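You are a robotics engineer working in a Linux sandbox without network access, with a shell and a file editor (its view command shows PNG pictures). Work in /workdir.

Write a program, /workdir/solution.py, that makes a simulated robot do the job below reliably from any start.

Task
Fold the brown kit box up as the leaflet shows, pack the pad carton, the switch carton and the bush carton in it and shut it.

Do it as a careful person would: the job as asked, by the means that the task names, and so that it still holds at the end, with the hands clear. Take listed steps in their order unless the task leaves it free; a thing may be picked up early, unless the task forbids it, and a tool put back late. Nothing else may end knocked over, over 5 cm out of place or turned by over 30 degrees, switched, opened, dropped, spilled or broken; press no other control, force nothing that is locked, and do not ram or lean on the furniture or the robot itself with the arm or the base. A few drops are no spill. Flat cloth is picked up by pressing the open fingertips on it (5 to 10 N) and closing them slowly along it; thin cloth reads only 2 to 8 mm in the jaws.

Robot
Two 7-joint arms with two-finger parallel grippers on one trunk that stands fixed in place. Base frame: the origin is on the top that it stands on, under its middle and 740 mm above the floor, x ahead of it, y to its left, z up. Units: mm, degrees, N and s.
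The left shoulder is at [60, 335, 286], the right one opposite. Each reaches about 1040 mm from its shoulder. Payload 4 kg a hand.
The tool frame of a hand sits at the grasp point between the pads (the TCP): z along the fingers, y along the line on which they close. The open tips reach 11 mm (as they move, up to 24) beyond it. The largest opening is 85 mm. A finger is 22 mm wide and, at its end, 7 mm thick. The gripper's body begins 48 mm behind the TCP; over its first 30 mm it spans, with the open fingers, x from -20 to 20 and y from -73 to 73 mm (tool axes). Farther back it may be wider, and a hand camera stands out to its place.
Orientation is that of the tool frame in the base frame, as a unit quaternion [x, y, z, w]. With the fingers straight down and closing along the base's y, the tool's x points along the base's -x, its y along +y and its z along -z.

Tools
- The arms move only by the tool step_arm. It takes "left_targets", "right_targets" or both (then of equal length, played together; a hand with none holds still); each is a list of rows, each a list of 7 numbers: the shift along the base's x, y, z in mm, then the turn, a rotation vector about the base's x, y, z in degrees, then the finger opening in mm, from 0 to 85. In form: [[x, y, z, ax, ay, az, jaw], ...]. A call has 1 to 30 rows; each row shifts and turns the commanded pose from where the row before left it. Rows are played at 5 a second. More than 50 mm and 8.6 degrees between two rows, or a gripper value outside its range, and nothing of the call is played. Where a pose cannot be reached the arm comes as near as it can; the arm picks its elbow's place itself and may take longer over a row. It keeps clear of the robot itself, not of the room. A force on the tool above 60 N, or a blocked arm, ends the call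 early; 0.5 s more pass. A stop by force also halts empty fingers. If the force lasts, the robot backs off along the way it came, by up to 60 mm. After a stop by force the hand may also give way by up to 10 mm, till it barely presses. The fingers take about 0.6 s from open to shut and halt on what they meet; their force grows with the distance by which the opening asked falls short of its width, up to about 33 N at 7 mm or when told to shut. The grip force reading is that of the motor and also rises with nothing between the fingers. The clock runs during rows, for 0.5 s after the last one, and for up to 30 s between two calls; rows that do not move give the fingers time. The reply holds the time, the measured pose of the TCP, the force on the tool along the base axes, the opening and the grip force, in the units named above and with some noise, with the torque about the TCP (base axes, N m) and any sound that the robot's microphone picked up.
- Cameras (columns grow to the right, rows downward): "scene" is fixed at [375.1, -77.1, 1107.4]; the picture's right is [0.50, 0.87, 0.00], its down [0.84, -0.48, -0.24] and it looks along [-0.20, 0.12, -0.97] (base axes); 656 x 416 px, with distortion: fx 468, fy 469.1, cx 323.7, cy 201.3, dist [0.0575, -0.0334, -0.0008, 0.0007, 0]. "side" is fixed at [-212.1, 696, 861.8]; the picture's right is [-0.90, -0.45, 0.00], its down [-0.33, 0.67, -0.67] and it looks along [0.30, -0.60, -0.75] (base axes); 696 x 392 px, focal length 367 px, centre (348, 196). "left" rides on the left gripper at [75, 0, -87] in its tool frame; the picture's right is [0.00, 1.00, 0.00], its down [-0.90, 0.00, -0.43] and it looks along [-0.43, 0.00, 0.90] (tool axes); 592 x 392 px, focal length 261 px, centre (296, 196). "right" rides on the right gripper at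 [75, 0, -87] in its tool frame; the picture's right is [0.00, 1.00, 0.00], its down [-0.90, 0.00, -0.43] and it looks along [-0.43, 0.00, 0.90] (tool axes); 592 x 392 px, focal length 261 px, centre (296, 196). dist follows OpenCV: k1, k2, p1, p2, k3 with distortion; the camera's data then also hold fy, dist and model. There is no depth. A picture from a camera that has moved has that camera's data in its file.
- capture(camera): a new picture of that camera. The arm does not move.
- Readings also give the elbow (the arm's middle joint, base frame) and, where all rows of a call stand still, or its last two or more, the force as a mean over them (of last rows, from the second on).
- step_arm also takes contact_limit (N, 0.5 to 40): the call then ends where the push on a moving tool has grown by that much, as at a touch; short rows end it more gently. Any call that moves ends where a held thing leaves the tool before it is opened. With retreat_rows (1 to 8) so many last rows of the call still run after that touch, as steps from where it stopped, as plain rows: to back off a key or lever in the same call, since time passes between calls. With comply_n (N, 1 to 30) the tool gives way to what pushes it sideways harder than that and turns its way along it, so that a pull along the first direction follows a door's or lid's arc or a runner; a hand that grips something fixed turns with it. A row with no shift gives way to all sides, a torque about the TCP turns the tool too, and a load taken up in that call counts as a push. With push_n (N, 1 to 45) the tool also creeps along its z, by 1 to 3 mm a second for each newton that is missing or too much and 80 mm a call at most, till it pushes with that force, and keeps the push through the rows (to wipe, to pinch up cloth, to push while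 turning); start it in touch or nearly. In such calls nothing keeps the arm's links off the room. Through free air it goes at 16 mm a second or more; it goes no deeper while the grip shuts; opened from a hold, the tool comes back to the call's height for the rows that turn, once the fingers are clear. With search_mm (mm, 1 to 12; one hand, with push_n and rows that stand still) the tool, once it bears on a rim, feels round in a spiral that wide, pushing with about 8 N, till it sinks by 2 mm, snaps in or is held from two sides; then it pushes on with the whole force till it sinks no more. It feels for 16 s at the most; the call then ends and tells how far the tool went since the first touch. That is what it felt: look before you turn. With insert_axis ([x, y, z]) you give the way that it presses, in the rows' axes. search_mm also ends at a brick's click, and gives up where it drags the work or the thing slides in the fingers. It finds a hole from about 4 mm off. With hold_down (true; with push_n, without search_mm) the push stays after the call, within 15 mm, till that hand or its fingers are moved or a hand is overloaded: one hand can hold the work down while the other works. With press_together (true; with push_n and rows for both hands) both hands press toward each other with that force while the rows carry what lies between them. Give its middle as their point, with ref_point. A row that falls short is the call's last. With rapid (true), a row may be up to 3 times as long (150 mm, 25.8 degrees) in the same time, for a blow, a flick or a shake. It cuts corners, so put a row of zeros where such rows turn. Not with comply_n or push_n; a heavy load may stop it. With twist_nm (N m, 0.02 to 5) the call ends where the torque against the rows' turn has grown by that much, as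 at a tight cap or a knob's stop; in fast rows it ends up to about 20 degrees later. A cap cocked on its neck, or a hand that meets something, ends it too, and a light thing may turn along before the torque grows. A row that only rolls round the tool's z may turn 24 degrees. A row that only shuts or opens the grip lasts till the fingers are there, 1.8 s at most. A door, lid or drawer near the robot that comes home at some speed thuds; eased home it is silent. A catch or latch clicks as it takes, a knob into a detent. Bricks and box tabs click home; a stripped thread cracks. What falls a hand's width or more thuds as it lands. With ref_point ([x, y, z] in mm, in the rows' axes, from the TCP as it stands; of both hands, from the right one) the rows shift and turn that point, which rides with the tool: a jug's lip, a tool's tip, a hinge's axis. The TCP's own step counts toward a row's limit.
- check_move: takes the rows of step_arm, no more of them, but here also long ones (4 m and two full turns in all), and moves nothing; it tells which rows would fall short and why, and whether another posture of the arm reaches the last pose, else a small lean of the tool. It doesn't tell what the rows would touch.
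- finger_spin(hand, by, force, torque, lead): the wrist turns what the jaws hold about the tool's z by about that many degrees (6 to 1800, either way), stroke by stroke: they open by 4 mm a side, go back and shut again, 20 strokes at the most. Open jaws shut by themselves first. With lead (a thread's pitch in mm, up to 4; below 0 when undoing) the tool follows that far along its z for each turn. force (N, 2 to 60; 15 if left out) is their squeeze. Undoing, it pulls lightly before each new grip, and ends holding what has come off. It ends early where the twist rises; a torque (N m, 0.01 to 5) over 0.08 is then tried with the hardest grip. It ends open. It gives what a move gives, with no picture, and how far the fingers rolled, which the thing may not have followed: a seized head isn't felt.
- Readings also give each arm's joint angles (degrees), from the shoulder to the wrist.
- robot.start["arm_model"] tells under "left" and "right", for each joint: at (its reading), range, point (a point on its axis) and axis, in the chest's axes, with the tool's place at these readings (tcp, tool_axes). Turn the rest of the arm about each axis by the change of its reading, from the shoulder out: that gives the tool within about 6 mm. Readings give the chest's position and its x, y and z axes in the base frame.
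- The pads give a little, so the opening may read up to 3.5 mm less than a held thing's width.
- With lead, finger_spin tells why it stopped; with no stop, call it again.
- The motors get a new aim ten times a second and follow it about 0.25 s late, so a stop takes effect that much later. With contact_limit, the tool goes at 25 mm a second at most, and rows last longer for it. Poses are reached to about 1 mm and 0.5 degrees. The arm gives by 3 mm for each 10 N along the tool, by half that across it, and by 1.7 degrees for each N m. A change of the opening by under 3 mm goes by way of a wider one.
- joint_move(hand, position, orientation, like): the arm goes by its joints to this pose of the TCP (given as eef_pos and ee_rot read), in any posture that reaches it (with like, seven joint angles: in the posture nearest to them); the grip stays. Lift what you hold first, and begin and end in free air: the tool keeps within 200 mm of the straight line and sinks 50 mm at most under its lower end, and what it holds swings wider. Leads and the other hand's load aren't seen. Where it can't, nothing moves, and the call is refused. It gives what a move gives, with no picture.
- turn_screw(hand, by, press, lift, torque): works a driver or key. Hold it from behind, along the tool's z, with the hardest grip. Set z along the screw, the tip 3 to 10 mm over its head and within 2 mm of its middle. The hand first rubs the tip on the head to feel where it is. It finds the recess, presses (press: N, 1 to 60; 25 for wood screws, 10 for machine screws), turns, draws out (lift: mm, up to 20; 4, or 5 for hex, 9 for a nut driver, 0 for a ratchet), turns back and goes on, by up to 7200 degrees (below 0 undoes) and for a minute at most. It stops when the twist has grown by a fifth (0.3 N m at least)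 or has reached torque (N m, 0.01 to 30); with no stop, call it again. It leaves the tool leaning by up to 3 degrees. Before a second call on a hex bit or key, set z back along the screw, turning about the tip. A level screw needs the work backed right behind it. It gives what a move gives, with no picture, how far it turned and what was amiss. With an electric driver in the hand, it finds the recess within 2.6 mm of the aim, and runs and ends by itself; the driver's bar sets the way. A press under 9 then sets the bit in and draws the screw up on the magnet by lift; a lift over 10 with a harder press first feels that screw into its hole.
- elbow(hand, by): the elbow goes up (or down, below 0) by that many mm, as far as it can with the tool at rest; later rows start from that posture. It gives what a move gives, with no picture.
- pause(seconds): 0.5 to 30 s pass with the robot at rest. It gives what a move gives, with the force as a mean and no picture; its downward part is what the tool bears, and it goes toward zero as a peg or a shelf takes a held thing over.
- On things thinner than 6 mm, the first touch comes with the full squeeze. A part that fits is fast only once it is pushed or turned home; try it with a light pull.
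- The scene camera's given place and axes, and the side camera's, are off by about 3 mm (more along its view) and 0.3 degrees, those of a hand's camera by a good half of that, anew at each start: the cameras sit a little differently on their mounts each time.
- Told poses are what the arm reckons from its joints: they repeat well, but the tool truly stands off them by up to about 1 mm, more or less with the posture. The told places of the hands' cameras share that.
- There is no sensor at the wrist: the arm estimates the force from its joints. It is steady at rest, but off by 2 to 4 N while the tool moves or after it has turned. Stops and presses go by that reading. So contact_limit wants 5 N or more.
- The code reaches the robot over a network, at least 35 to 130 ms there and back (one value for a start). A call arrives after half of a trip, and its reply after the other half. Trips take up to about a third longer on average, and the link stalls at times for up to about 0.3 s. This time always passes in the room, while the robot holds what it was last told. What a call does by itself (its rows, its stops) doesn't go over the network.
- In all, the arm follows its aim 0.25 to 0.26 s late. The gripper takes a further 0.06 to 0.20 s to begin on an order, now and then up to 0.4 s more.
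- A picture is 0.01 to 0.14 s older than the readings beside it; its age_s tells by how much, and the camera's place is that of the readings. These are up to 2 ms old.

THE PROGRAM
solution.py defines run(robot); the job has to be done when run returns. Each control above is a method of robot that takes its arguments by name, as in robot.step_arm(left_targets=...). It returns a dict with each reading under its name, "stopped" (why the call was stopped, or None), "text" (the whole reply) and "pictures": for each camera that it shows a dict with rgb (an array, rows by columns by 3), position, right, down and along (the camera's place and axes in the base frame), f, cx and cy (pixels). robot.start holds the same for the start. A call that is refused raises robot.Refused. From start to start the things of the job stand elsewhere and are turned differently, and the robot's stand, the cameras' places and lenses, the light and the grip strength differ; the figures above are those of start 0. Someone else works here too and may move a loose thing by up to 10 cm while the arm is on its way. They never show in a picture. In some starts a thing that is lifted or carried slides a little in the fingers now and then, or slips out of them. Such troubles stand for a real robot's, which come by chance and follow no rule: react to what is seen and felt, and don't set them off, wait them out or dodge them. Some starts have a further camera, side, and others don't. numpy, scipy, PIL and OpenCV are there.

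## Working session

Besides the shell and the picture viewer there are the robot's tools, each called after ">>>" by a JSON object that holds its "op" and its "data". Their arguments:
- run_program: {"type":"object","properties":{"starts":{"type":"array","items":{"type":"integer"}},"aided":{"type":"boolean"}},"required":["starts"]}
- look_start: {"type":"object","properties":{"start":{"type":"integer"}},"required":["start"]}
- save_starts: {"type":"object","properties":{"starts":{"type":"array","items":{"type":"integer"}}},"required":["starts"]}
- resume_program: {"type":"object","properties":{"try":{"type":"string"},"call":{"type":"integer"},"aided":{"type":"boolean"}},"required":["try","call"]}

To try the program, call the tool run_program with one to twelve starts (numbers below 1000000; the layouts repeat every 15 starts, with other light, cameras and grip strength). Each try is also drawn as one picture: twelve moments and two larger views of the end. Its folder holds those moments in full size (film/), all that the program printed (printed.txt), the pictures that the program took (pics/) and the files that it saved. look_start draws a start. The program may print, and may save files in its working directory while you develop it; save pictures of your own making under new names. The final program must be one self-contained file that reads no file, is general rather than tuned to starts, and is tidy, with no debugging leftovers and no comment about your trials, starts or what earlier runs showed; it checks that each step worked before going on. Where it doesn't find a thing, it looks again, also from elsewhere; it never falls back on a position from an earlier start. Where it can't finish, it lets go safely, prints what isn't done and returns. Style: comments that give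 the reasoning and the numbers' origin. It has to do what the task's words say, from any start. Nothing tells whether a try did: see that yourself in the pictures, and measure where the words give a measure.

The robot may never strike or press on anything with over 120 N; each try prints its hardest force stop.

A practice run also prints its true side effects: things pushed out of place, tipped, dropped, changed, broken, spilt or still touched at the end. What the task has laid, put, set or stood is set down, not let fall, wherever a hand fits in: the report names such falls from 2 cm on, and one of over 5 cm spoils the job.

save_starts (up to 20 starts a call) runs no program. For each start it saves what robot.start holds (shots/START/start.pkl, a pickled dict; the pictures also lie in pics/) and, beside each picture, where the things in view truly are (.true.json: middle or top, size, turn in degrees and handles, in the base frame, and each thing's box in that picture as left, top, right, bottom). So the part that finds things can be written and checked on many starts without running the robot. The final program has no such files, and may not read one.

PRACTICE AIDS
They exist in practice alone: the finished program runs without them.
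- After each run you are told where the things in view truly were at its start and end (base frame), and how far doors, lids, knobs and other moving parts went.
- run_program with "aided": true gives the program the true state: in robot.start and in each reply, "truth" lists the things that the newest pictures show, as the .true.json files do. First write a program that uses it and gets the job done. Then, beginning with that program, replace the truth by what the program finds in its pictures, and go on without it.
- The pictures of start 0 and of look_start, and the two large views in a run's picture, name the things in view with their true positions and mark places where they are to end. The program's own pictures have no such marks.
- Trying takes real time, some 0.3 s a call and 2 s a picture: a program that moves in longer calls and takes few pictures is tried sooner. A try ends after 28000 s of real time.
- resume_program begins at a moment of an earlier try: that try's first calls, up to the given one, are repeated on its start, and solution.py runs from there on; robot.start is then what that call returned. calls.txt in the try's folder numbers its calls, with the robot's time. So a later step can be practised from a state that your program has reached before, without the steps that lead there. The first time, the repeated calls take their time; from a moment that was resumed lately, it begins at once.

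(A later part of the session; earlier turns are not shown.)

```bash
cd /workdir; cat src/p6_work.py
```

```text
# ---------------------------------------------------------------- the handwork

class Hands(Eyes):
    """Brings the hands to their work, and the work to the hands. Poses are in the box frame."""

    def go(self, hand, path, **options):
        path = [self.box.pose(pose) for pose in path]
        trace = self.room.rehearse(hand, self.joints(hand), [self.told[hand]] + path)[0]
        gaps = self.room.clearance(hand, trace, np.full(len(trace), path[-1].jaw), [self.balls(OTHER[hand])], -60)
        if gaps.min() < min(0, gaps[0] - 2):
            raise Unreachable("the %s arm would touch something" % hand)
        if not self.play(hand, path, **options):
            raise Trouble("the %s hand was stopped" % hand)

    def give(self, hand, force):
        """How far beyond a pose the hand must be told to go to push with a force there."""
        turn = rz(self.box.yaw)
        return turn.T @ compliance(hand, self.joints(hand)) @ turn @ force

    def here(self, hand):
        told = self.told[hand]
        return Pose(self.box.from_base(self.measured(hand).p), rz(-self.box.yaw) @ told.R, told.jaw)

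    def insist(self, hand, pose):
        """Make up for what the arm has given way at a pose. Returns that shift."""
        short = pose.p - self.here(hand).p
        short *= min(1, 8 / max(norm(short), 1e-6))
        self.go(hand, [shifted(pose, short)])
        return short

    def still_there(self, place):
        if not self.spot_box() or shift_between(place, self.box) > 25:
            raise Trouble("the box isn't where it was")

    def engage(self, job, newtons=32):
        """Set one hand to hold the box (32 N hold it against some 20 N) and bring the other
        to the start of a job."""
        place, best = self.box, None
        for plan in plans(self.room, job, place, {hand: self.joints(hand) for hand in HANDS})[:12]:
            hand, other, hold = plan.hand, OTHER[plan.hand], HOLDS[job.hold][plan.hold]
            holder, merit = self.room.rehearse(other, plan.hold_q, [place.pose(pose) for pose in hold])
            merit = min(merit, self.room.rehearse(
                hand, plan.q, [place.pose(pose) for pose in job.paths[plan.way]],
                [(arm_balls(other, holder[-1], 0.0), RADII)])[1])
            if merit > (best[0] if best else 0):
                best = merit, plan, holder
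            if merit > 0.7 * plan.merit:
                break
        if best is None:
            raise Unreachable("the arms can't reach the work")
        _, plan, holder = best
        hand, other, hold = plan.hand, OTHER[plan.hand], HOLDS[job.hold][plan.hold]
        self.note("plan", plan, best[0])  # dev
        self.withdraw(hand)
        if self.holding != (other, job.hold, plan.hold, newtons) or np.abs(holder[-1] - self.joints(other)).max() > 20:
            self.withdraw(other)
            self.make_way(hand, holder[[0, -1]])
            self.travel(other, place.pose(hold[0]), plan.hold_q, self.things())
            self.still_there(place)
            if job.hold != "front":
                give = self.give(other, -newtons * Z)  # an arm far off its aim counts as blocked
                self.go(other, [shifted(hold[1], 3 * Z)], mm=20)
                self.holding = other, job.hold, plan.hold, newtons
                self.angles = rocked(self.angles, job.hold == "lid")
                self.go(other, [shifted(hold[1], give * min(1, 27 / norm(give)) - Z)], mm=7, rest=1)
        self.travel(hand, self.box.pose(job.paths[plan.way][0]), plan.q, self.things())
        self.still_there(self.box)
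        return hand, job.ways[plan.way], plan.hold

    def arrange(self, stages, elsewhere):
        """Have the box lie where a step of the first of some stages can be done, with no carton
        in the way. Returns that step."""
        for _ in range(6):
            self.see_box()
            jobs, angles = [], dict(self.angles)
            for stage in stages:
                jobs.append([step.job(angles, step.name, step.top) for step in stage])
                for step in stage:
                    angles.update(step.result)
            merits = [suits(self.room, job, self.box, {}, moved=False) for job in jobs[0]]
            k = int(np.argmax(merits))
            if merits[k] > 0.12 and not elsewhere:
                low = hand_balls(*jobs[0][k].stack)[..., 9:11, :].reshape(-1, 3)
                if jobs[0][k].hold:
                    self.clear_away(self.box.to_base(low[low[:, 2] < 45]), 22, [self.box])
                return stages[0][k]
            self.move_box(jobs, elsewhere)
            elsewhere = False
        raise Trouble("the box doesn't get to where the arms reach it")

    def move_box(self, jobs, elsewhere):
        """Slide the box to a better place: by a side if one stands up, else by friction."""
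        grips, dots = carry_job(self.angles), card_dots(self.angles)[::2]

        def toll(place):
            return (0.3 * len(self.in_the_way(place.to_base(dots), 35)) + ramp(footing(self.room, place), 45, -15)
                    + 20 * (elsewhere and shift_between(self.box, place) < 30)
                    + 20 * bool(grips and suits(self.room, grips, place, {}, moved=False) < 0.35))

        routes = Routes(self.room, self.angles, self.box, grips)
        goal = good_place(self.room, jobs if grips else jobs[:1], routes, bool(grips), toll)
        self.note("move", goal, routes.length(goal))  # dev
        for hand in HANDS:
            self.withdraw(hand)
        for _ in range(5):
            route = routes.to(goal)
            self.clear_away(np.vstack([place.to_base(dots) for place in route]), 20, route)
            self.carry(route, grips) if grips else self.drag(route)
            if shift_between(self.box, goal) < 10:
                return
            routes = Routes(self.room, self.angles, self.box, grips)
            if np.isinf(routes.length(goal)):
                return

    def reach_along(self, route, poses):
        """Bring a hand over one of some poses with which it can go far along the box's route."""
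        place = self.box
        for count in sorted({len(route), len(route) * 2 // 3 + 1, len(route) // 3 + 1, 1})[::-1]:
            part = route[:count]
            paths = [[place.pose(shifted(pose, 65 * Z))] + [p.pose(pose) for p in [place] + part]
                     for pose in poses]
            try:
                hand, k = self.alone(paths)
            except Unreachable:
                continue
            self.still_there(place)
            return hand, poses[k], part
        raise Trouble("no arm reaches the box to move it")

    def carry(self, route, grips):
        hand, grip, route = self.reach_along(route, [grips.ways[k] for k in np.nonzero(grips.merit > 0.7)[0]])
        self.go(hand, [grip], mm=20)
        self.go(hand, [grip._replace(jaw=0)], jaw=85, rest=3)
        start = self.measured(hand)
        if self.holds(hand, CARD):
            self.play(hand, [place.pose(grip._replace(jaw=0)) for place in route], mm=14, laden=True)
            end = self.measured(hand)
            yaw = self.box.yaw + turn_between(start.R, end.R)[2]
            self.set_box(Place(*(end.p - rz(yaw) @ grip.p)[:2], wrap(yaw)))
        self.let_go(hand, grip.jaw)
        self.see_box()

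    def drag(self, route):
        # The pads grip card better than the bench does. The blank's weight is centred at y = 65.
        presses = [pressing((0, y, CARD), azimuth, tilt, flip) for y in (65, 40, 90, 10)
                   for tilt, flip in ((20, 1), (20, -1), (40, 1)) for azimuth in range(0, 360, 30)]
        hand, press, route = self.reach_along(route, presses)
        press = shifted(press, self.give(hand, -8 * Z) - Z)
        self.go(hand, [shifted(press, 10 * Z), press], mm=15)
        self.play(hand, [place.pose(press) for place in route], mm=8)
        self.withdraw(hand)
        self.set_box(route[-1])
        self.see_box()

    def in_the_way(self, points, gap):
        """The loose cartons that lie near some points or on the card."""
        return [name for name, carton in self.cartons.items() if not self.is_packed(name) and (
            carton.p[2] > carton.size[2] / 2 + 1 or cdist(carton.dots[:, :2], points[:, :2]).min(initial=gap) < gap)]

    def dots_around(self, name):
        """Dots on the box and on all cartons but one."""
        return np.vstack([self.box.to_base(card_dots(self.angles))]
                         + [carton.dots for other, carton in self.cartons.items() if other != name])

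    def clear_away(self, points, gap, places):
        """Put the cartons aside that lie near some points, clear of the box at some places."""
        self.see_cartons()
        for _ in range(6):
            near = self.in_the_way(points, gap)
            for name in near:
                try:
                    self.put_aside(name, places)
                    break
                except Unreachable:  # one of the others may hem it in
                    if name == near[-1]:
                        self.draw_clear(name)
            if not near:
                return

    def free_spots(self, name, places):
        """Spots for a carton that are clear of the box at some places, the handiest first."""
        carton = self.cartons[name]
        radius = np.hypot(*carton.size[:2]) / 2
        spread = card_dots(rocked(self.angles, False), rocked(self.angles, self.angles.get("flap", 0) < 50))[::3]
        needed = np.vstack([place.to_base(spread) for place in [self.box] + places])
        spots = self.room.places(25, [0]) * [1, 1, 0]
        reaches = np.array([norm((spots - SHOULDER * MIRROR[hand])[:, :2]) for hand in HANDS]).min(0)
        slack = np.min([self.room.inside(spots) - radius - 10, self.room.gaps(spots + 70 * Z) - 80,
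                        cdist(spots[:, :2], needed[:, :2]).min(1) - radius - 40,
                        cdist(spots[:, :2], self.dots_around(name)[:, :2]).min(1) - radius - 28,
                        reaches - 200, 680 - reaches], 0)
        home = places[-1].to_base(0 * Z)
        free = self.room.gaps(np.linspace(spots, home, 12) + 70 * Z).min(0)
        cost = (norm(spots - carton.p) + 2 * norm(spots - home)
                - 8 * np.minimum(slack, 30) - 4 * np.minimum(free, 100))
        chosen = []
        for spot in spots[slack > 0][np.argsort(cost[slack > 0])]:
            if all(norm(spot - other) > 60 for other in chosen):
                chosen.append(spot)
        return chosen[:20]

    def put_aside(self, name, places, onward=None):
        """Move a carton to a free spot; with an onward goal, to one from where it can go on."""
        carton, dots = self.cartons[name], self.dots_around(name)
        for spot in self.free_spots(name, places):
            goals = [carton.at(Place(*spot[:2], carton.place.yaw + turn)) for turn in (0, 45, -45, 90)]
            if onward:
                goals = [goal for goal in goals
                         if best_arm(self.room, carton_paths(self.room, goal, [onward], dots)[0], self.home)]
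            if len(goals) > 2:  # such a spot will still do if the carton ends a little off
                with contextlib.suppress(Unreachable):
                    return self.move_carton(name, goals)
        raise Unreachable("there is no spot for the %s carton" % name)

    def draw_clear(self, name):
        """Draw a carton by its top away from what hems it in or props it up."""
        start = self.box.from_base(self.cartons[name].p)
        paths = drag_paths(self.room, self.cartons[name], self.dots_around(name))
        if paths and self.in_box(name) and self.angles.get("wall top", 0) > 80:  # the box would slide along
            local = [list(map(self.box.local, path)) for path in paths]
            hand, path, _ = self.engage(Job("rim", local, list, [self.angles] * 3, []), 15)
            _, press, end = map(self.box.pose, path)
        else:
            hand, k = self.alone(paths)
            _, press, end = paths[k]
        self.note("drag", name, hand)  # dev
        self.play(hand, [shifted(press, 18 * Z)], mm=20)
        self.play(hand, [shifted(press, -15 * Z)], contact_limit=6)
        touch = self.measured(hand)._replace(jaw=0)
        touch = shifted(touch, compliance(hand, self.joints(hand)) @ (-4 * Z))
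        self.play(hand, [touch, shifted(touch, end.p - press.p)], contact_limit=15)
        self.hands_off()
        self.find_fallen(name, end.p)
        if norm(self.box.from_base(self.cartons[name].p) - start) < 4:
            raise Trouble("the %s carton doesn't budge" % name)

    def move_carton(self, name, goals):
        """Pick a carton up and set it down at one of some goals."""
        seen, box = self.cartons[name], self.box
        paths, ends = carton_paths(self.room, seen, goals, self.dots_around(name))
        hand, k = self.alone(paths)
        (over, at, *way, to), goal = paths[k], ends[k]
        self.note("carton", name, hand, goal)  # dev
        self.spot_box()
        self.see_carton(name)
        now = self.cartons[name]
        turn = wrap(2 * (now.place.yaw - seen.place.yaw)) / 2
        if abs(turn) > 10 or norm(now.p - seen.p) > 15 or shift_between(box, self.box) > 15:
            raise Trouble("the %s carton or the box isn't where it was" % name)
        at = now.place._replace(yaw=turn).pose(shifted(at, -seen.p * [1, 1, 0]))
        self.play(hand, [raised(at, 36)._replace(jaw=over.jaw)], mm=20)
        if not self.play(hand, [at._replace(jaw=over.jaw)], contact_limit=8):
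            self.withdraw(hand)
            self.find_fallen(name, at.p)
            if norm(self.cartons[name].p - now.p) < 6:
                self.draw_clear(name)
            raise Trouble("the fingers don't get down beside the %s carton" % name)
        width = at.jaw
        at, to, *way = (pose._replace(jaw=width - 10) for pose in (at, to, *way))  # the full squeeze takes 7 mm
        self.play(hand, [at], jaw=85, rest=3)
        arrived = self.holds(hand, width) and self.deliver(
            hand, [shifted(at, 10 * Z)] + way, to, box if goal.p[2] > goal.half + 1 else None)
        if not arrived and self.is_laden(hand) and norm(self.told[hand].p - at.p) > 3:
            last = np.argmin([norm(pose.p - self.told[hand].p) for pose in way])
            self.deliver(hand, way[last::-1], at)
        self.resync(hand)
        self.let_go(hand, max(width, self.measured(hand).jaw) + 7)
        if not arrived:
            self.dropped.add(name)
            self.find_fallen(name, self.told[hand].p)
            raise Trouble("the %s carton didn't get to its place" % name)
        self.cartons[name] = goal
        self.dropped.discard(name)
        self.see_carton(name) if seen.flat else self.find_fallen(name, goal.p)

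    def deliver(self, hand, way, end, box=None):
        """Take a held carton along a way and down till it stands. True if that is at the end pose,
        which may have been planned inside the box at some place."""
        low = [shifted(end, 32 * Z)] if box else []  # no pause high up, but just over the other cartons
< truncated lines 282-285 >
...elf.box) > 25:
                return False
            end = end._replace(p=self.box.to_base(box.from_base(end.p)))
        for limit in (6, 8):  # the force reading's own swings can end a first go
            above = self.told[hand].p[2] - end.p[2]
            if above > 7 and self.is_laden(hand):
                self.play(hand, [shifted(end, above * Z), shifted(end, -3 * Z)], laden=True, contact_limit=limit)
        self.note("put", hand, self.measured(hand).p[2] - end.p[2])  # dev
        # It may have slid down in the fingers; in the box it may also stand on another carton.
        return self.is_laden(hand) and self.measured(hand).p[2] < end.p[2] + (16 if box else 25)


class Packer(Hands):
    """The leaflet's steps."""

    def lift_edge(self, hand, way, name, length):
        """Raise a flat panel by friction: the fingers stand on the bench, press on its edge
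        towards the crease with 14 N, and carry the edge along its arc against the crease's
        200 N mm. Returns once the edge stays clear of the bench."""
        crease = way.crease
        for newtons in (14, 14, 17, 17):
            if self.angles.get(name, 0) > 9:
                return
            self.go(hand, [way.at(length + 8, 4)], mm=25)
            bias = self.force(hand)
            self.go(hand, [way.at(length + 8, -3.5), way.at(length - 2, -3.5)], mm=5)
            for _ in range(3):
                give = self.give(hand, -newtons * crease.out - 2 * Z) - crease.out
                self.go(hand, [shifted(self.here(hand), give)], rest=1)
                if (self.force(hand) - bias) @ rz(self.box.yaw) @ crease.out > 0.8 * newtons:
                    break
            self.note("pre", hand)  # dev
            hinge = shifted(self.here(hand), -(length + 1) * crease.out)
            self.go(hand, [shifted(hinge, length * crease.ray(a) + self.give(
                hand, 200 / length * crease.ray(a + 90) - newtons * crease.ray(a)))
                for a in np.linspace(0, 50, 7)[1:]], mm=30)
            self.go(hand, [way.at(length + 14, 45), way.at(length + 14, 60)], mm=15)
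            self.gauge(name, 20, sweep(name, 0, 40))
        if self.angles[name] <= 9:
            raise Trouble("the %s doesn't come up from the bench" % name)

    def fold(self, step):
        name, length, rest = step.name, PANELS[step.name].length, step.result[step.name]
        job = fold_job(self.angles, name, step.top)
        if self.angles.get("back wall"):  # the lid is going to come down
            self.clear_away(self.box.to_base(job.card), 8, [self.box])
        hand, way, _ = self.engage(job)
        self.lift_edge(hand, way, name, length)
        start = min(self.angles[name], 20)
        self.go(hand, [way.at(length + 12, 40), way.against((0, 0), start, length, gap=12)], mm=20)
        over = [way.against((0, 0), a, length) for a in np.linspace(start, step.top, 15)]
        self.go(hand, over, mm=15)
        self.insist(hand, over[-1])
        self.wait(SET_TIME)
        self.note("top", hand)  # dev
        self.angles.update(step.result)
        self.go(hand, [way.against((0, 0), a, length, gap=5) for a in np.linspace(step.top, rest - 8, 8)[1:]], mm=20)
        self.withdraw(hand)
        self.check(step)

    def fold_ear(self, step):
        name, now = step.name, self.angles[step.name]
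        hand, way, _ = self.engage(ear_job(self.angles, name, step.top), 22)
        self.go(hand, [way.at(now, 14)], mm=20)
        self.go(hand, [way.at(a) for a in np.linspace(now, step.top, 12)], mm=20)
        self.wait(SET_TIME)
        self.note("top", hand)  # dev
        self.angles.update(step.result)
        self.go(hand, [way.at(a) for a in (120, 100, 75, 60)] + way.nudge() * ("front" in name), mm=18)
        self.withdraw(hand)
        self.check(step)

    def check(self, step):
        rest = step.result[step.name]
        self.inspect(step.name, rest, rest - 9, sweep(step.name, -40 * ("ear" in step.name), rest + 20))

    def roll_over(self, step):
        hand, way, _ = self.engage(roll_job(self.angles, step.name, step.top))
        path, end, out = roll_path(way), 18 * np.sign(way.lean), way.crease.out
        if self.angles.get("front wall", 0) < 20:
            edge = Pusher(Crease("wall top", {}), way.along, way.lean, way.flip)
            self.lift_edge(hand, edge, "inner wall", 60.9 if way.along else 57.9)  # on a tab, or between them
            self.go(hand, [way.at(124, 4, along=end)], mm=20)
        else:
            self.go(hand, [way.at(85, 85, along=end), way.at(85, 45, along=end)], mm=20)
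            path = path[6:]
        self.angles.update(zip(FRONT, (50, 25, 75)))  # where it springs back to unless it latches
        bias = self.force(hand)
        self.go(hand, path, mm=9)
        self.note("over", hand)  # dev
        self.latch(hand, way, bias)
        self.angles.update(step.result)

    def latch(self, hand, way, bias):
        """The tabs are over their slots only while the inner wall lies flat against the ears.
        The lower finger draws it there with 12 N, twice what the creases take and well short
        of what drags the box, and the upper finger presses the wall top down."""
        def draw(pose_at, newtons):
            nonlocal pull
            for _ in range(4):
                self.go(hand, [pose_at(pull)], mm=5, rest=2)
                short = newtons + (self.force(hand) - bias) @ rz(self.box.yaw) @ out
                if abs(short) < 2:
                    break
                pull = min(pull + np.clip(short * soft, -4, 4), 12)

        end, out, clicks = 18 * np.sign(way.lean), way.crease.out, self.clicks
        soft = self.give(hand, out) @ out + 0.2  # mm a newton, the fingers' give included
        pull = 12 * soft - 7.5
        self.go(hand, [way.at(-17, 28, -1, end), way.at(-7, 22, -1, end), way.at(pull - 2, 15, -1, end)], mm=5)
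        draw(lambda pull: way.at(pull, 8, -1, end), 13)
        self.note("pull", hand, pull)  # dev
        self.go(hand, [way.at(pull, 64 - 92 * abs(sin(way.lean)), -1, end), way.astride(pull, 64, 0)], mm=6, jaw=10)
        for newtons in (11, 14, 17):
            draw(lambda pull: way.astride(pull, 64, 13), newtons)
            self.note("draw", hand, pull)  # dev
            rest = self.force(hand)[2]  # dev
            press = shifted(way.astride(pull + 1.5, 53, 13), self.give(hand, -(23 + newtons) * Z))
            self.go(hand, [way.astride(pull, 58, 13), press], mm=4, rest=2)
            self.note("press", hand)  # dev
            if self.clicks > clicks:  # that comes at 80 degrees; 42 N press the wall top square
                self.angles.update(dict.fromkeys(FRONT, 90))
                more = np.clip(42 - self.force(hand)[2] + bias[2], 0, 16)
                self.play(hand, [self.box.pose(shifted(press, self.give(hand, -more * Z)))], mm=3, rest=4)
                self.note("more", hand, more, rest, bias[2])  # dev
                break
        self.go(hand, [way.astride(-8, 66, 13), way.astride(-20, 72, 0)])
        self.withdraw(hand)
        if self.clicks == clicks:
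            raise Trouble("the tabs haven't clicked home")

    def raise_back(self, step):
        """The lid is carried up by its flap. That holds it straight, so that the back wall's
        crease is the one to yield; it then stays the softer of the two."""
        hand, way, _ = self.engage(raise_job(self.angles, step.name, step.top), 20)
        start = self.angles.get("back wall", 0)
        self.go(hand, [way.round_flap(start, 64, 70), way.round_flap(start, 64)], mm=20)
        self.go(hand, [way.round_flap(start, 0)], rest=2)
        self.note("pinch", hand, self.measured(hand).jaw)  # dev
        self.go(hand, [way.round_flap(a, 0) for a in np.linspace(start, step.top, 17)], mm=25)
        self.wait(SET_TIME)
        self.note("top", hand)  # dev
        self.go(hand, [way.round_flap(a, 0) for a in np.linspace(step.top, 42, 10)], mm=30)
        self.go(hand, [way.round_flap(42, 50)], rest=2)
        self.go(hand, [way.round_flap(42, 50, 45)], mm=20)
        self.angles.update(step.result)
        try:
            self.inspect("back wall", 39, 28, sweep("back wall", 0, 70))
        finally:
            if self.gauge("flap", 16, sweep("flap", 0, 50)) < 24 and self.angles["back wall"] < 8:
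                self.stages.insert(0, [HANDLE])

    def rock_back(self, step):
        self.hands_off()
        self.see_box()
        if self.angles["floor"]:
            job = rock_job(self.angles, step.name, step.top)
            self.clear_away(self.box.to_base(job.card[job.card[:, 2] < 30]), 8, [self.box])
            place, paths = self.box, [path for path, merit in zip(job.paths, job.merit) if merit > 1]
            hand, k = self.alone([list(map(place.pose, path)) for path in paths])
            self.still_there(place)
            self.go(hand, paths[k], mm=10, rest=3)
            self.note("rocked", hand)  # dev
            self.withdraw(hand)
            if not any(self.spot_box() and not self.angles["floor"] for _ in self.looks(self.box.to_base(87 * Y))):
                raise Trouble("the box still lies on its lid")
        self.inspect("back wall", step.result["back wall"], 20, sweep("back wall", 10, 70))

    def pack(self, step):
        """Bring a carton into its lane, and those before it back into theirs if they were knocked."""
        names = list(SLOTS)[:list(SLOTS).index(step.name) + 1]
        for hand in HANDS:
            self.withdraw(hand)
        self.see_box()
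        self.see_cartons()
        for _ in range(8):
            astray = list(itertools.filterfalse(self.is_packed, names))
            if not astray:
                return
            crowding = len(astray) > 1 and self.in_box(astray[-1])
            moved = astray[-1] if crowding else astray[0]
            self.advance(moved, crowding)
            if self.in_box(moved):  # the hand's camera is now right over the box
                self.spot_box()
                for name in filter(self.in_box, names):
                    self.see_carton(name)
        raise Unreachable("the %s carton doesn't get into the box" % step.name)

    def advance(self, name, out):
        """Take a carton to its lane, or else to a spot where it can be gripped anew, or else just
        clear of what hems it in."""
        pad = self.box.from_base(self.cartons["pad"].p)[0] - SLOTS["pad"]
        slot = Place(SLOTS[name] + pad / 2 * self.is_packed("pad"), 3, 90)
        carton = self.cartons[name]
        goal, on_side = (self.box.pose(carton.at(slot, CARD, roll)) for roll in (0, 90))
        ways = [lambda: self.move_carton(name, [goal]), lambda: self.put_aside(name, [self.box], goal),
                lambda: self.put_aside(name, [self.box])]
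        if not (out or carton.flat) and carton.size[1] < 40:  # between the walls it can't be righted
            ways.append(lambda: self.move_carton(name, [on_side]))
        for way in ways[1:] if out else ways:
            with contextlib.suppress(Unreachable):
                return way()
        self.draw_clear(name)

    def shut(self, step):
        rear, way, k = self.engage(shut_job(self.angles, step.name, step.top))
        front, tucker, start = OTHER[rear], TUCKERS[k], lid_slope(self.angles)

        def on_flap(lid, flap, gap=0):
            slope = 90 - lid
            return tucker.at(*((-173.4, 52.9) + link(163, slope) + link(27, slope - flap)
                               + link(CARD / 2 + gap, slope - flap + 90)))

        # The front hand keeps the box from sliding till the lid is pressed more down than forward.
        self.go(front, [tucker.at(20, 36), tucker.at(2, 36)], mm=20)
        self.go(rear, [way.behind(start, 30)] + way.swing(start), mm=20)
        self.go(rear, [way.on_lid(45, 105), way.on_lid(55, 84)], mm=8)
        self.note("wings", rear)  # dev
        self.go(rear, [way.on_lid(55, 80, 85), way.on_lid(66, 76, 85), way.on_lid(66, 81, 85)], mm=8)
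        self.note("stop", rear)  # dev
        # At 97 degrees the flap's edge just clears the front wall.
        self.go(front, [tucker.at(50, 36), tucker.at(50, 110), on_flap(66, 58, 10)], mm=20)
        self.go(rear, [way.on_lid(66, 83, 85)])
        self.go(front, [on_flap(66, flap) for flap in np.linspace(60, 109, 7)])
        short = self.insist(front, on_flap(66, 109))
        self.note("flap", front)  # dev
        self.go(rear, [way.on_lid(71, 81, 85)], mm=4)
        self.go(front, [shifted(on_flap(lid, 109), short) for lid in (70, 74, 77.5)], mm=6)
        self.note("down", front)  # dev
        self.go(rear, [way.on_lid(79, 78, 85)], mm=4)
        self.note("in", rear)  # dev
        self.go(front, [shifted(on_flap(77.5, 109), -25 * Y)], mm=6)
        self.go(rear, [way.on_lid(step.top + 1.5, 76, 85)], mm=4)
        self.wait(SET_TIME)
        self.note("shut", rear)  # dev
        self.go(rear, [shifted(way.on_lid(90, 70, 85), 10 * Z), shifted(way.on_lid(90, 60, 85), 90 * Z)], mm=15)
        self.go(front, [tucker.at(40, 130)], mm=20)
        self.angles.update(step.result)
        ajar = itertools.product(range(16, 90, 2), range(10, 60, 7), [64])
        down = [(89, lid, 88 if lid > 80 else 55) for lid in range(60, 97)]
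        self.inspect("lid", 91, 85, [{**self.angles, **dict(zip(LID, state))} for state in [*ajar, *down]])

    def work(self):
        """Go through the stages. A step that fails is begun again from a fresh look."""
        doers = {fold_job: self.fold, ear_job: self.fold_ear, roll_job: self.roll_over,
                 raise_job: self.raise_back, rock_job: self.rock_back, pack_job: self.pack, shut_job: self.shut}
        failures, elsewhere = 0, False
        while self.stages:
            try:
                step = self.arrange(self.stages, elsewhere)
                self.note("step", step.name)  # dev
                doers[step.job](step)
            except Trouble as why:
                failures, elsewhere = failures + 1, isinstance(why, Unreachable)
                if failures > 9:
                    raise
                print("Trying again, as %s." % why)
                self.note("retry", why)  # dev
                self.hands_off()
                if isinstance(why, Blocked):
                    self.room.barred.append(why.goal)
                    self.go_home()
                continue
            failures, elsewhere = 0, False
            self.room.barred.clear()
            self.stages[0].remove(step)
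            self.stages = [stage for stage in self.stages if stage]


def run(robot):
    packer = Packer(robot)
    try:
        packer.survey()
        packer.work()
        packer.go_home()
        print("The box is folded, packed and shut.")
    except (Trouble, robot.Refused) as why:
        left = [step.name + " carton" * (step.name in SLOTS) for stage in packer.stages for step in stage]
        print("Giving up, as %s. Not done: %s." % (why, ", ".join(left)))
        with contextlib.suppress(robot.Refused):
            packer.hands_off()
```

```bash
cd /workdir; cat src/p2_arm.py
```

```text
# ---------------------------------------------------------------- the arms

# From robot.start["arm_model"] turned back to zero. The right arm is the left one's
# mirror image and has the same readings.
SHOULDER = np.array([60.0, 330.0, 285.7])
UPPER = np.array([0.0, 11.75, 420.76])
FORE = np.array([0.0, -12.9, 314.36])
WRIST_TO_TCP = 309.5
LOW = np.array([-175.0, -126, -175, 12, -175, -117, -175])  # the elbow is kept from going straight
HIGH = np.array([175.0, 126, 175, 145, 175, 117, 175])
MIRROR = {"left": np.ones(3), "right": np.array([1.0, -1.0, 1.0])}

# Balls (x, y, z, radius; tool frame) that cover the hand, as measured in pictures:
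# palm, body, wrist, the block behind, the camera and the wide housing over the camera.
HAND_BALLS = np.array([
    [0, 0, -68, 27], [0, 0, -108, 43], [0, 0, -150, 43], [0, 0, -200, 43], [0, 0, -255, 48],
    [-42, 0, -93, 25], [80, 0, -98, 24], [58, 26, -150, 28], [58, -26, -150, 28]], float)
ARM_RADII = np.array([52.0, 52, 52, 54, 62, 50, 48, 46, 56])
RADII = np.r_[ARM_RADII, HAND_BALLS[:, 3], [13, 13, 21, 21, 20, 20]]
TIPS = slice(18, 20)
Options = namedtuple("Options", "path q merit")

# The robot's fixed parts as rods (end, end, radius), as measured in pictures: the two
# arms' columns, and the camera post's foot, plate, pole and head (whichever way it's turned).
STAND = [((60, 330, 0), (60, 330, 290), 54), ((60, -330, 0), (60, -330, 290), 54),
         ((0, 0, 0), (0, 0, 35), 50), ((-110, 16, 88), (50, 16, 88), 21),
         ((-110, -16, 88), (50, -16, 88), 21), ((-10, 0, 100), (-185, 0, 865), 24),
         ((-175, 0, 860), (-155, 0, 845), 95)]


def forward(hand, q):
    """Elbow, wrist, TCP and tool axes at joint angles q (any number of postures)."""
    q, m = np.asarray(q, float), MIRROR[hand]
    a = rz(-q[..., 0]) @ ry(q[..., 1])
    b = a @ rz(q[..., 2]) @ ry(q[..., 3])
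    tool = b @ rz(q[..., 4]) @ ry(q[..., 5]) @ rz(q[..., 6] + 180)
    elbow = SHOULDER + a @ UPPER
    wrist = elbow + b @ FORE
    return elbow * m, wrist * m, (wrist + WRIST_TO_TCP * tool[..., 2]) * m, tool * m * m[:, None]


def postures(hand, p, axes, swivels):
    """Joint angles (..., posture, joint) for any number of poses, with the elbow swung out of
    the upright by each of some angles and the wrist bent either way. A pose out of reach gets
    an elbow that is past its range."""
    m, swivel = MIRROR[hand], np.asarray(swivels, float)[:, None]
    tool = (axes * m * m[:, None])[..., None, :, :]
    aim = wrist = p[..., None, :] * m - WRIST_TO_TCP * tool[..., 2] - SHOULDER
    for _ in range(3):  # the links' small sideways offsets are taken up by iterating
        line, d = unit(aim), np.clip(norm(aim), 110, 735)[..., None]
        side = unit(np.cross(Z, line))
        along = (UPPER[2] ** 2 - FORE[2] ** 2 + d * d) / (2 * d)
        elbow = along * line + np.sqrt(UPPER[2] ** 2 - along ** 2) * (
            cos(swivel) * np.cross(line, side) + sin(swivel) * side)
        q1, q2 = -atan2(elbow[..., 1], elbow[..., 0]), acos(elbow[..., 2] / UPPER[2])
        a = rz(-q1) @ ry(q2)
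        fore = np.einsum("...ji,...j->...i", a, line * d - elbow)
        q3, q4 = atan2(fore[..., 1], fore[..., 0]), acos(fore[..., 2] / FORE[2])
        b = a @ rz(q3) @ ry(q4)
        aim = wrist - UPPER[1] * a[..., 1] - FORE[1] * b[..., 1]
    c = np.swapaxes(b, -1, -2) @ tool * [-1, -1, 1]
    return np.concatenate([np.stack(
        [q1, q2, q3, q4, atan2(way * c[..., 1, 2], way * c[..., 0, 2]), way * acos(c[..., 2, 2]),
         atan2(way * c[..., 2, 1], -way * c[..., 2, 0])], -1) for way in (1, -1)], -2)


def compliance(hand, q):
    """How far the TCP gives (mm) for each newton: the 0.3 mm of the robot's description, and
    more at full stretch, where the four large joints yield (1100 N m a radian, as measured)."""
    levers = (forward(hand, q + 0.01 * np.eye(7)[:4])[2] - forward(hand, q)[2]) / np.radians(0.01)
    return 0.3 * np.eye(3) + levers.T @ levers / 1100e3


def joint_room(q):
    """Degrees left to the nearest end of a joint's range. The folded elbow's count double:
    that limit is one of distance alone."""
    return np.minimum(q - LOW, (HIGH - q) * [1, 1, 1, 2, 1, 1, 1]).min(-1)


def swing(q0, q1):
    """How far apart two postures are; a roll of the hand counts for little."""
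    return np.abs((q1 - q0) * [1, 1, 1, 1, 1, 1, 0.4]).max(-1)


def follow(hand, q, path):
    """The joint angles (pose, posture, joint) that step_arm takes along a path from each of
    the postures q: it moves the joints as little as it can. Also each posture's worst miss."""
    m, q = MIRROR[hand], np.array(q, float)
    trace, miss = [], np.zeros(len(q))
    for pose in path:
        tool = pose.R * m * m[:, None]
        aim = pose.p * m - WRIST_TO_TCP * tool[:, 2]
        for _ in range(3):
            frames = [rz(-q[:, 0])]
            for k, turn in enumerate((ry, rz, ry, rz, ry, rz), 1):
                frames.append(frames[-1] @ turn(q[:, k]))
            axes = np.stack([f[..., 1 if k % 2 else 2] for k, f in enumerate(frames)], 1)
            axes[:, 0] *= -1
            fore = frames[3] @ FORE
            arm = frames[1] @ UPPER + fore
            levers = np.stack([arm, arm, fore, fore, 0 * arm, 0 * arm, 0 * arm], 1)
            jacobian = np.concatenate([np.cross(axes, levers) / 300, axes], 2)
            d = tool @ np.swapaxes(frames[6] * [-1, -1, 1], 1, 2)
            twist = np.stack([d[:, 2, 1] - d[:, 1, 2], d[:, 0, 2] - d[:, 2, 0],
                              d[:, 1, 0] - d[:, 0, 1]], 1) / 2
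            error = np.concatenate([(aim - SHOULDER - arm) / 300, twist], 1)
            square = np.swapaxes(jacobian, 1, 2) @ jacobian + 1e-3 * np.eye(6)
            q = q + np.degrees((jacobian @ np.linalg.solve(square, error[..., None]))[..., 0])
        miss = np.maximum(miss, 300 * norm(error))
        trace.append(q)
    return np.array(trace), miss


def hand_balls(p, axes, jaw):
    """The middles of the balls that cover a hand; the last six are tips and knuckles."""
    jaw = np.asarray(jaw, float)
    fingers = [np.stack([0 * jaw, way * y, z], -1)
               for y, z in ((jaw / 2 + 4, reach(jaw) - 14), (jaw / 2 + 16, reach(jaw) - 48),
                            (46 + jaw / 6, -62 - jaw / 5)) for way in (1, -1)]
    fixed = np.broadcast_to(HAND_BALLS[:, :3], jaw.shape + (len(HAND_BALLS), 3))
    local = np.concatenate([fixed, np.stack(fingers, -2)], -2)
    return local @ np.swapaxes(axes, -1, -2) + p[..., None, :]


def arm_balls(hand, q, jaw):
    """The middles of the balls (RADII) that cover an arm and its hand."""
    elbow, wrist, p, axes = forward(hand, q)
    shoulder = SHOULDER * MIRROR[hand]
    links = [shoulder + (elbow - shoulder) * t for t in (0.2, 0.4, 0.6, 0.8, 1.0)]
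    links += [elbow + (wrist - elbow) * t for t in (0.25, 0.5, 0.75, 1.0)]
    return np.concatenate([np.stack(links, -2), hand_balls(p, axes, jaw)], -2)


def to_rod(points, a, b):
    d, w = np.subtract(b, a, dtype=float), points - a
    t = np.clip(np.einsum("...i,...i->...", w, d) / norm(d) ** 2, 0, 1)
    return norm(w - t[..., None] * d)


def to_stand(points):
    return np.min([to_rod(points, a, b) - r for a, b, r in STAND], 0)


def to_balls(points, middles, radii):
    """Each point's distance from the nearest of some balls."""
    return (cdist(points.reshape(-1, 3), middles) - radii).min(-1).reshape(points.shape[:-1])


def hand_gap(pose, dots):
    """The least gap between some dots and a hand without its fingers' last 38 mm. The fingers'
    links form a wedge, 39 mm thick, that widens by 32 mm a side at once and then up to 62."""
    local = (dots - pose.p) @ pose.R
    x, y, z = np.abs(local[:, 0]), np.abs(local[:, 1]) - pose.jaw / 2, local[:, 2] - reach(pose.jaw)
    wedge = np.max([x - 19.5, z + 38, 0.47 * (y - 15) + 0.88 * (z + 38), 0.78 * (y - 32) + 0.62 * (z + 47),
                    y - 62 + pose.jaw / 3, -z - 120], 0)
    return np.minimum(wedge, to_balls(local, HAND_BALLS[:, :3], HAND_BALLS[:, 3])).min(initial=500)


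def finger_gap(pose, dots):
    x, y, z = np.abs((dots - pose.p) @ pose.R - (reach(pose.jaw) - 20) * Z).T
    return np.max([x - 11, np.abs(y - pose.jaw / 2 - 6.5) - 6.5, z - 20], 0).min()


BENCH = (1200.0, 750.0)


def block(place, faces):
    """A convex block as rows of outward normal and offset, from a normal and a point a face."""
    return np.array([[*n, n @ place.to_base(point)]
                     for normal, point in faces for n in [rz(place.yaw) @ unit(normal)]])


class Room:
    """What the arms keep clear of: the bench, the wall along its back, the leaflet's wedge of
    420 by 193 by 265 mm, and the robot's own stand."""

    def __init__(self, bench, leaflet):
        self.bench = bench
        self.barred = []  # hands and postures to which no way was found
        self.blocks = [block(bench, [(-Y, BENCH[1] / 2 * Y)]), block(leaflet, [
            (X, 212 * X), (-X, -212 * X), (Z, 268 * Z), (rx(62) @ Z, -3 * Y), (rx(8) @ Y, 196 * Y)])]

    def inside(self, points):
        """How far points lie inside the bench's edge."""
        return (np.array(BENCH) / 2 - np.abs(self.bench.from_base(points)[..., :2])).min(-1)

    def places(self, step, yaws):
        places = grid(*(np.arange(-size / 2, size / 2, step) for size in BENCH), yaws)
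        return self.bench.to_base(places) + self.bench.yaw * Z

    def gaps(self, points, stand=True):
        gap = to_stand(points) if stand else np.inf
        for faces in self.blocks:
            gap = np.minimum(gap, (points @ faces[:, :3].T - faces[:, 3]).max(-1))
        return gap

    def clearance(self, hand, q, jaw, others=(), floor=None):
        """The least gap between an arm and the room, itself and other sets of balls. Without
        a floor to stay over, the fingers may touch the bench and the hand come close to it."""
        balls = arm_balls(hand, q, jaw)
        gap = self.gaps(balls)
        gap[..., :2] = 500  # the upper arm grows out of its column
        upper = to_rod(balls[..., 9:, :], SHOULDER * MIRROR[hand], balls[..., 4:5, :]) - 50
        gap[..., 9:] = np.minimum(gap[..., 9:], upper)
        if floor is None:
            height = balls[..., 2] + 20
            height[..., TIPS] = 500
        else:
            height = balls[..., 2] - floor
        gap = np.minimum(gap, height)
        for middles, radii in others:
            gap = np.minimum(gap, to_balls(balls, middles, radii))
        return (gap - RADII).min(-1)

    def merit(self, hand, q, jaw, others=()):
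        """How good a run of postures (step, ..., joint) is: below 0 it can't be played, at 1
        there is ample room both in the joints and round the arm."""
        leap = np.abs(np.diff(q, axis=0, prepend=q[:1])).max((0, -1))
        room = np.minimum(joint_room(q), np.abs(q[..., 5]))  # a straight wrist makes the elbow swing
        merit = np.minimum((room.min(0) - 3) / 17, np.minimum((100 - leap) / 40, 1))
        fit = merit > 0
        if fit.any():
            jaw = np.broadcast_to(jaw, q.shape[:-1])
            gap = self.clearance(hand, q[:, fit], jaw[:, fit], others).min(0)
            merit[fit] = np.minimum(merit[fit], (gap - 6) / 34)
        return merit

    def options(self, hand, paths, others=(), swivels=(-35, 0, 35)):
        """The ways in which an arm could play any of some paths (a Pose of arrays: step, path),
        reckoned with the elbow's swing held fixed: each one's path, postures and merit."""
        span = norm(paths.p - WRIST_TO_TCP * paths.R[..., 2] - SHOULDER * MIRROR[hand])
        near = np.nonzero((span.min(0) > 240) & (span.max(0) < 730))[0]
        q = postures(hand, paths.p[:, near], paths.R[:, near], swivels)
        merit = self.merit(hand, q, paths.jaw[:, near, None], others)
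        for barred in (posture for which, posture in self.barred[-3:] if which == hand):
            merit[np.abs(q[0] - barred)[..., :6].max(-1) < 40] = 0
        path, posture = np.nonzero(merit > 0)
        return Options(near[path], q[:, path, posture], merit[path, posture])

    def rehearse(self, hand, q, path, others=()):
        """The postures that an arm will really go through along a path, and their merit."""
        path = filled(path)
        trace, miss = follow(hand, [q], path)
        merit = self.merit(hand, trace, np.array([[pose.jaw] for pose in path]), others)
        leap = np.abs(np.diff(trace, axis=0, prepend=trace[:1])).max()
        return trace[:, 0], min(merit[0], 2 - miss[0], (40 - leap) / 20)

    def way(self, hand, q0, q1, jaw, others, floor, shunned):
        """Postures that lead from q0 to q1 by straight lines in the joints: two random trees
        are grown till they meet, and the result is cut short. None if there is no way."""
        ends = np.array([q0, q1])
        end_gaps = self.clearance(hand, ends, jaw, others, floor)
        shunned = [(q, min(25, np.abs(ends - q)[:, :4].max(1).min() - 1)) for q in shunned]

        def advance(a, b):
            """The posture b, or one a little short of what bars the way to it."""
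            line = np.linspace(a, b, int(swing(a, b) / 2.5) + 2)
            # 35 mm are asked for, less close to an end that has less itself.
            near_end = end_gaps - 2 + 0.6 * swing(line[:, None], ends)
            free = self.clearance(hand, line, jaw, others, floor) >= np.minimum(35, near_end.min(1))
            for q, radius in shunned:
                free &= np.abs(line - q)[:, :4].max(1) > radius
            return b if free.all() else line[max(free.argmin() - 3, 0)]

        def grow(tree, aim):
            k = int(norm((np.array([branch[-1] for branch in tree]) - aim) * weight).argmin())
            new = advance(tree[k][-1], aim)
            if new is aim or swing(tree[k][-1], new) > 5:
                tree.append(tree[k] + [new])
                return new
            return None

        def cut_short(way):
            way = [way[0]] + [q for a, b in zip(way, way[1:]) for q in ((a + b) / 2, b)]
            short, k = way[:1], 0
            while k < len(way) - 1:
                k = next(j for j in range(len(way) - 1, k, -1) if j == k + 1 or advance(way[k], way[j]) is way[j])
                short.append(way[k])
            return short

        if (self.gaps(arm_balls(hand, q1, jaw), stand=False) < RADII - 5).any():
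            return None
        if advance(q0, q1) is q1:
            return [q0, q1]
        weight = np.array([1, 1.5, 1, 1.2, 0.6, 0.8, 0.3])
        chance, trees = np.random.default_rng(len(shunned)), ([[q0]], [[q1]])
        for n in range(3000):
            aim = q0 + (q1 - q0) * chance.random(7) + chance.normal(0, min(15 + n / 20, 55), 7)
            aim[[1, 3]] *= chance.uniform((-0.6, 0.3), 1.0)  # the free space is overhead
            aim[[1, 3]] = np.maximum(aim[[1, 3]], (-27, 30))  # beyond that joint_move balks
            new = grow(trees[n % 2], np.clip(aim, LOW + 8, HIGH - 8))
            if new is not None and grow(trees[1 - n % 2], new) is new:
                return cut_short(cut_short(trees[1][-1] + trees[0][-1][-2::-1])[::-1])
        return None


class Arms:
    """Moves the robot, and keeps track of the poses that it has been told."""

    def __init__(self, robot):
        self.robot, self.room, self.clicks = robot, None, 0
        self.reply = robot.pause(seconds=0.5)
        self.told = {hand: self.measured(hand) for hand in HANDS}

    def measured(self, hand):
        return Pose(np.array(self.reply[hand + "_eef_pos"]),
                    Rotation.from_quat(self.reply[hand + "_ee_rot"]).as_matrix(),
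                    float(np.clip(self.reply[hand + "_width"], 0, 85)))

    def joints(self, hand):
        return np.array(self.reply[hand + "_joint angles"])

    def force(self, hand):
        return np.array(self.reply[hand + "_wrist_force"])

    def balls(self, hand):
        return arm_balls(hand, self.joints(hand), self.told[hand].jaw), RADII

    def wait(self, seconds):
        self.reply = self.robot.pause(seconds=seconds)

    def resync(self, hand):
        self.told[hand] = self.measured(hand)._replace(jaw=self.told[hand].jaw)

    def play(self, hand, path, mm=10.0, degrees=5.0, jaw=12.0, rest=0, laden=False, **options):
        """Take a hand through some poses, by at most so much a row. True if it got to the
        end, False if it was stopped or a pose was out of its reach."""
        poses = [p for a, b in zip([self.told[hand]] + path, path)
                 for p in between(a, b, mm, degrees, jaw)] + [path[-1]] * rest
        while poses:
            poses = between(self.told[hand], poses[0], 45, 8) + poses[1:]
            batch, poses = poses[:30], poses[30:]
            rows = [[*(b.p - a.p).tolist(), *turn_between(a.R, b.R).tolist(),
                     float(np.clip(b.jaw, 0, 85))] for a, b in zip([self.told[hand]] + batch, batch)]
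            self.reply = self.robot.step_arm(**{hand + "_targets": rows}, **options)
            self.told[hand], text = batch[-1], self.reply["text"]
            self.clicks += sum(heard.count("click") for heard in re.findall("heard:.*", text))
            if self.reply["stopped"] or "out of reach" in text:
                row = re.search(r"stopped in row (\d+)", text)
                done = min(int(row.group(1)), len(batch)) if row else len(batch)
                self.told[hand] = batch[done - 1]
                self.resync(hand)
                if laden or "left the tool" not in text:
                    return False
                poses = batch[done - 1:] + poses  # card that was only pressed on is reported too
        return True

    def travel(self, hand, pose, q, things, floor=25.0):
        """Go through free air to a pose in the posture q, clear of some sets of balls."""
        others = [self.balls(OTHER[hand])] + list(things)
        if self.told[hand].jaw > pose.jaw + 20:
            self.play(hand, [self.told[hand]._replace(jaw=pose.jaw)], jaw=30)
        jaw = self.told[hand].jaw
        shunned = []
        for _ in range(4):
            way = self.room.way(hand, self.joints(hand), q, jaw, others, floor, shunned)
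            if way is None:
                break
            # joint_move picks its own way; over short hops that is the straight one.
            hops = [hop for a, b in zip(way, way[1:]) if swing(a, b) > 1
                    for hop in np.linspace(a, b, int(swing(a, b) / 45) + 2)[1:]]
            shunned.append(next((hop for hop in hops if not self.hop(hand, hop)), None))
            if shunned[-1] is None:
                if norm(self.told[hand].p - pose.p) > 0.5 or abs(jaw - pose.jaw) > 0.5:
                    self.play(hand, [pose], jaw=30)
                return
        raise Blocked(hand, q)

    def hop(self, hand, q):
        """True if the arm got to a posture."""
        _, _, p, axes = forward(hand, q)
        try:
            self.reply = self.robot.joint_move(
                hand=hand, position=p.tolist(), like=q.tolist(),
                orientation=Rotation.from_matrix(axes).as_quat().tolist())
        except self.robot.Refused:
            self.note("refused", hand, q)  # dev
            now = self.joints(hand)
            return swing(now, q) > 24 and self.hop(hand, (now + q) / 2) and self.hop(hand, q)
        self.note("hop", hand, q)  # dev
        self.told[hand] = Pose(p, axes, self.told[hand].jaw)
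        if self.reply["stopped"]:
            self.resync(hand)
            raise Trouble("the %s arm was stopped on its way" % hand)
        return swing(self.joints(hand), q) < 30
```

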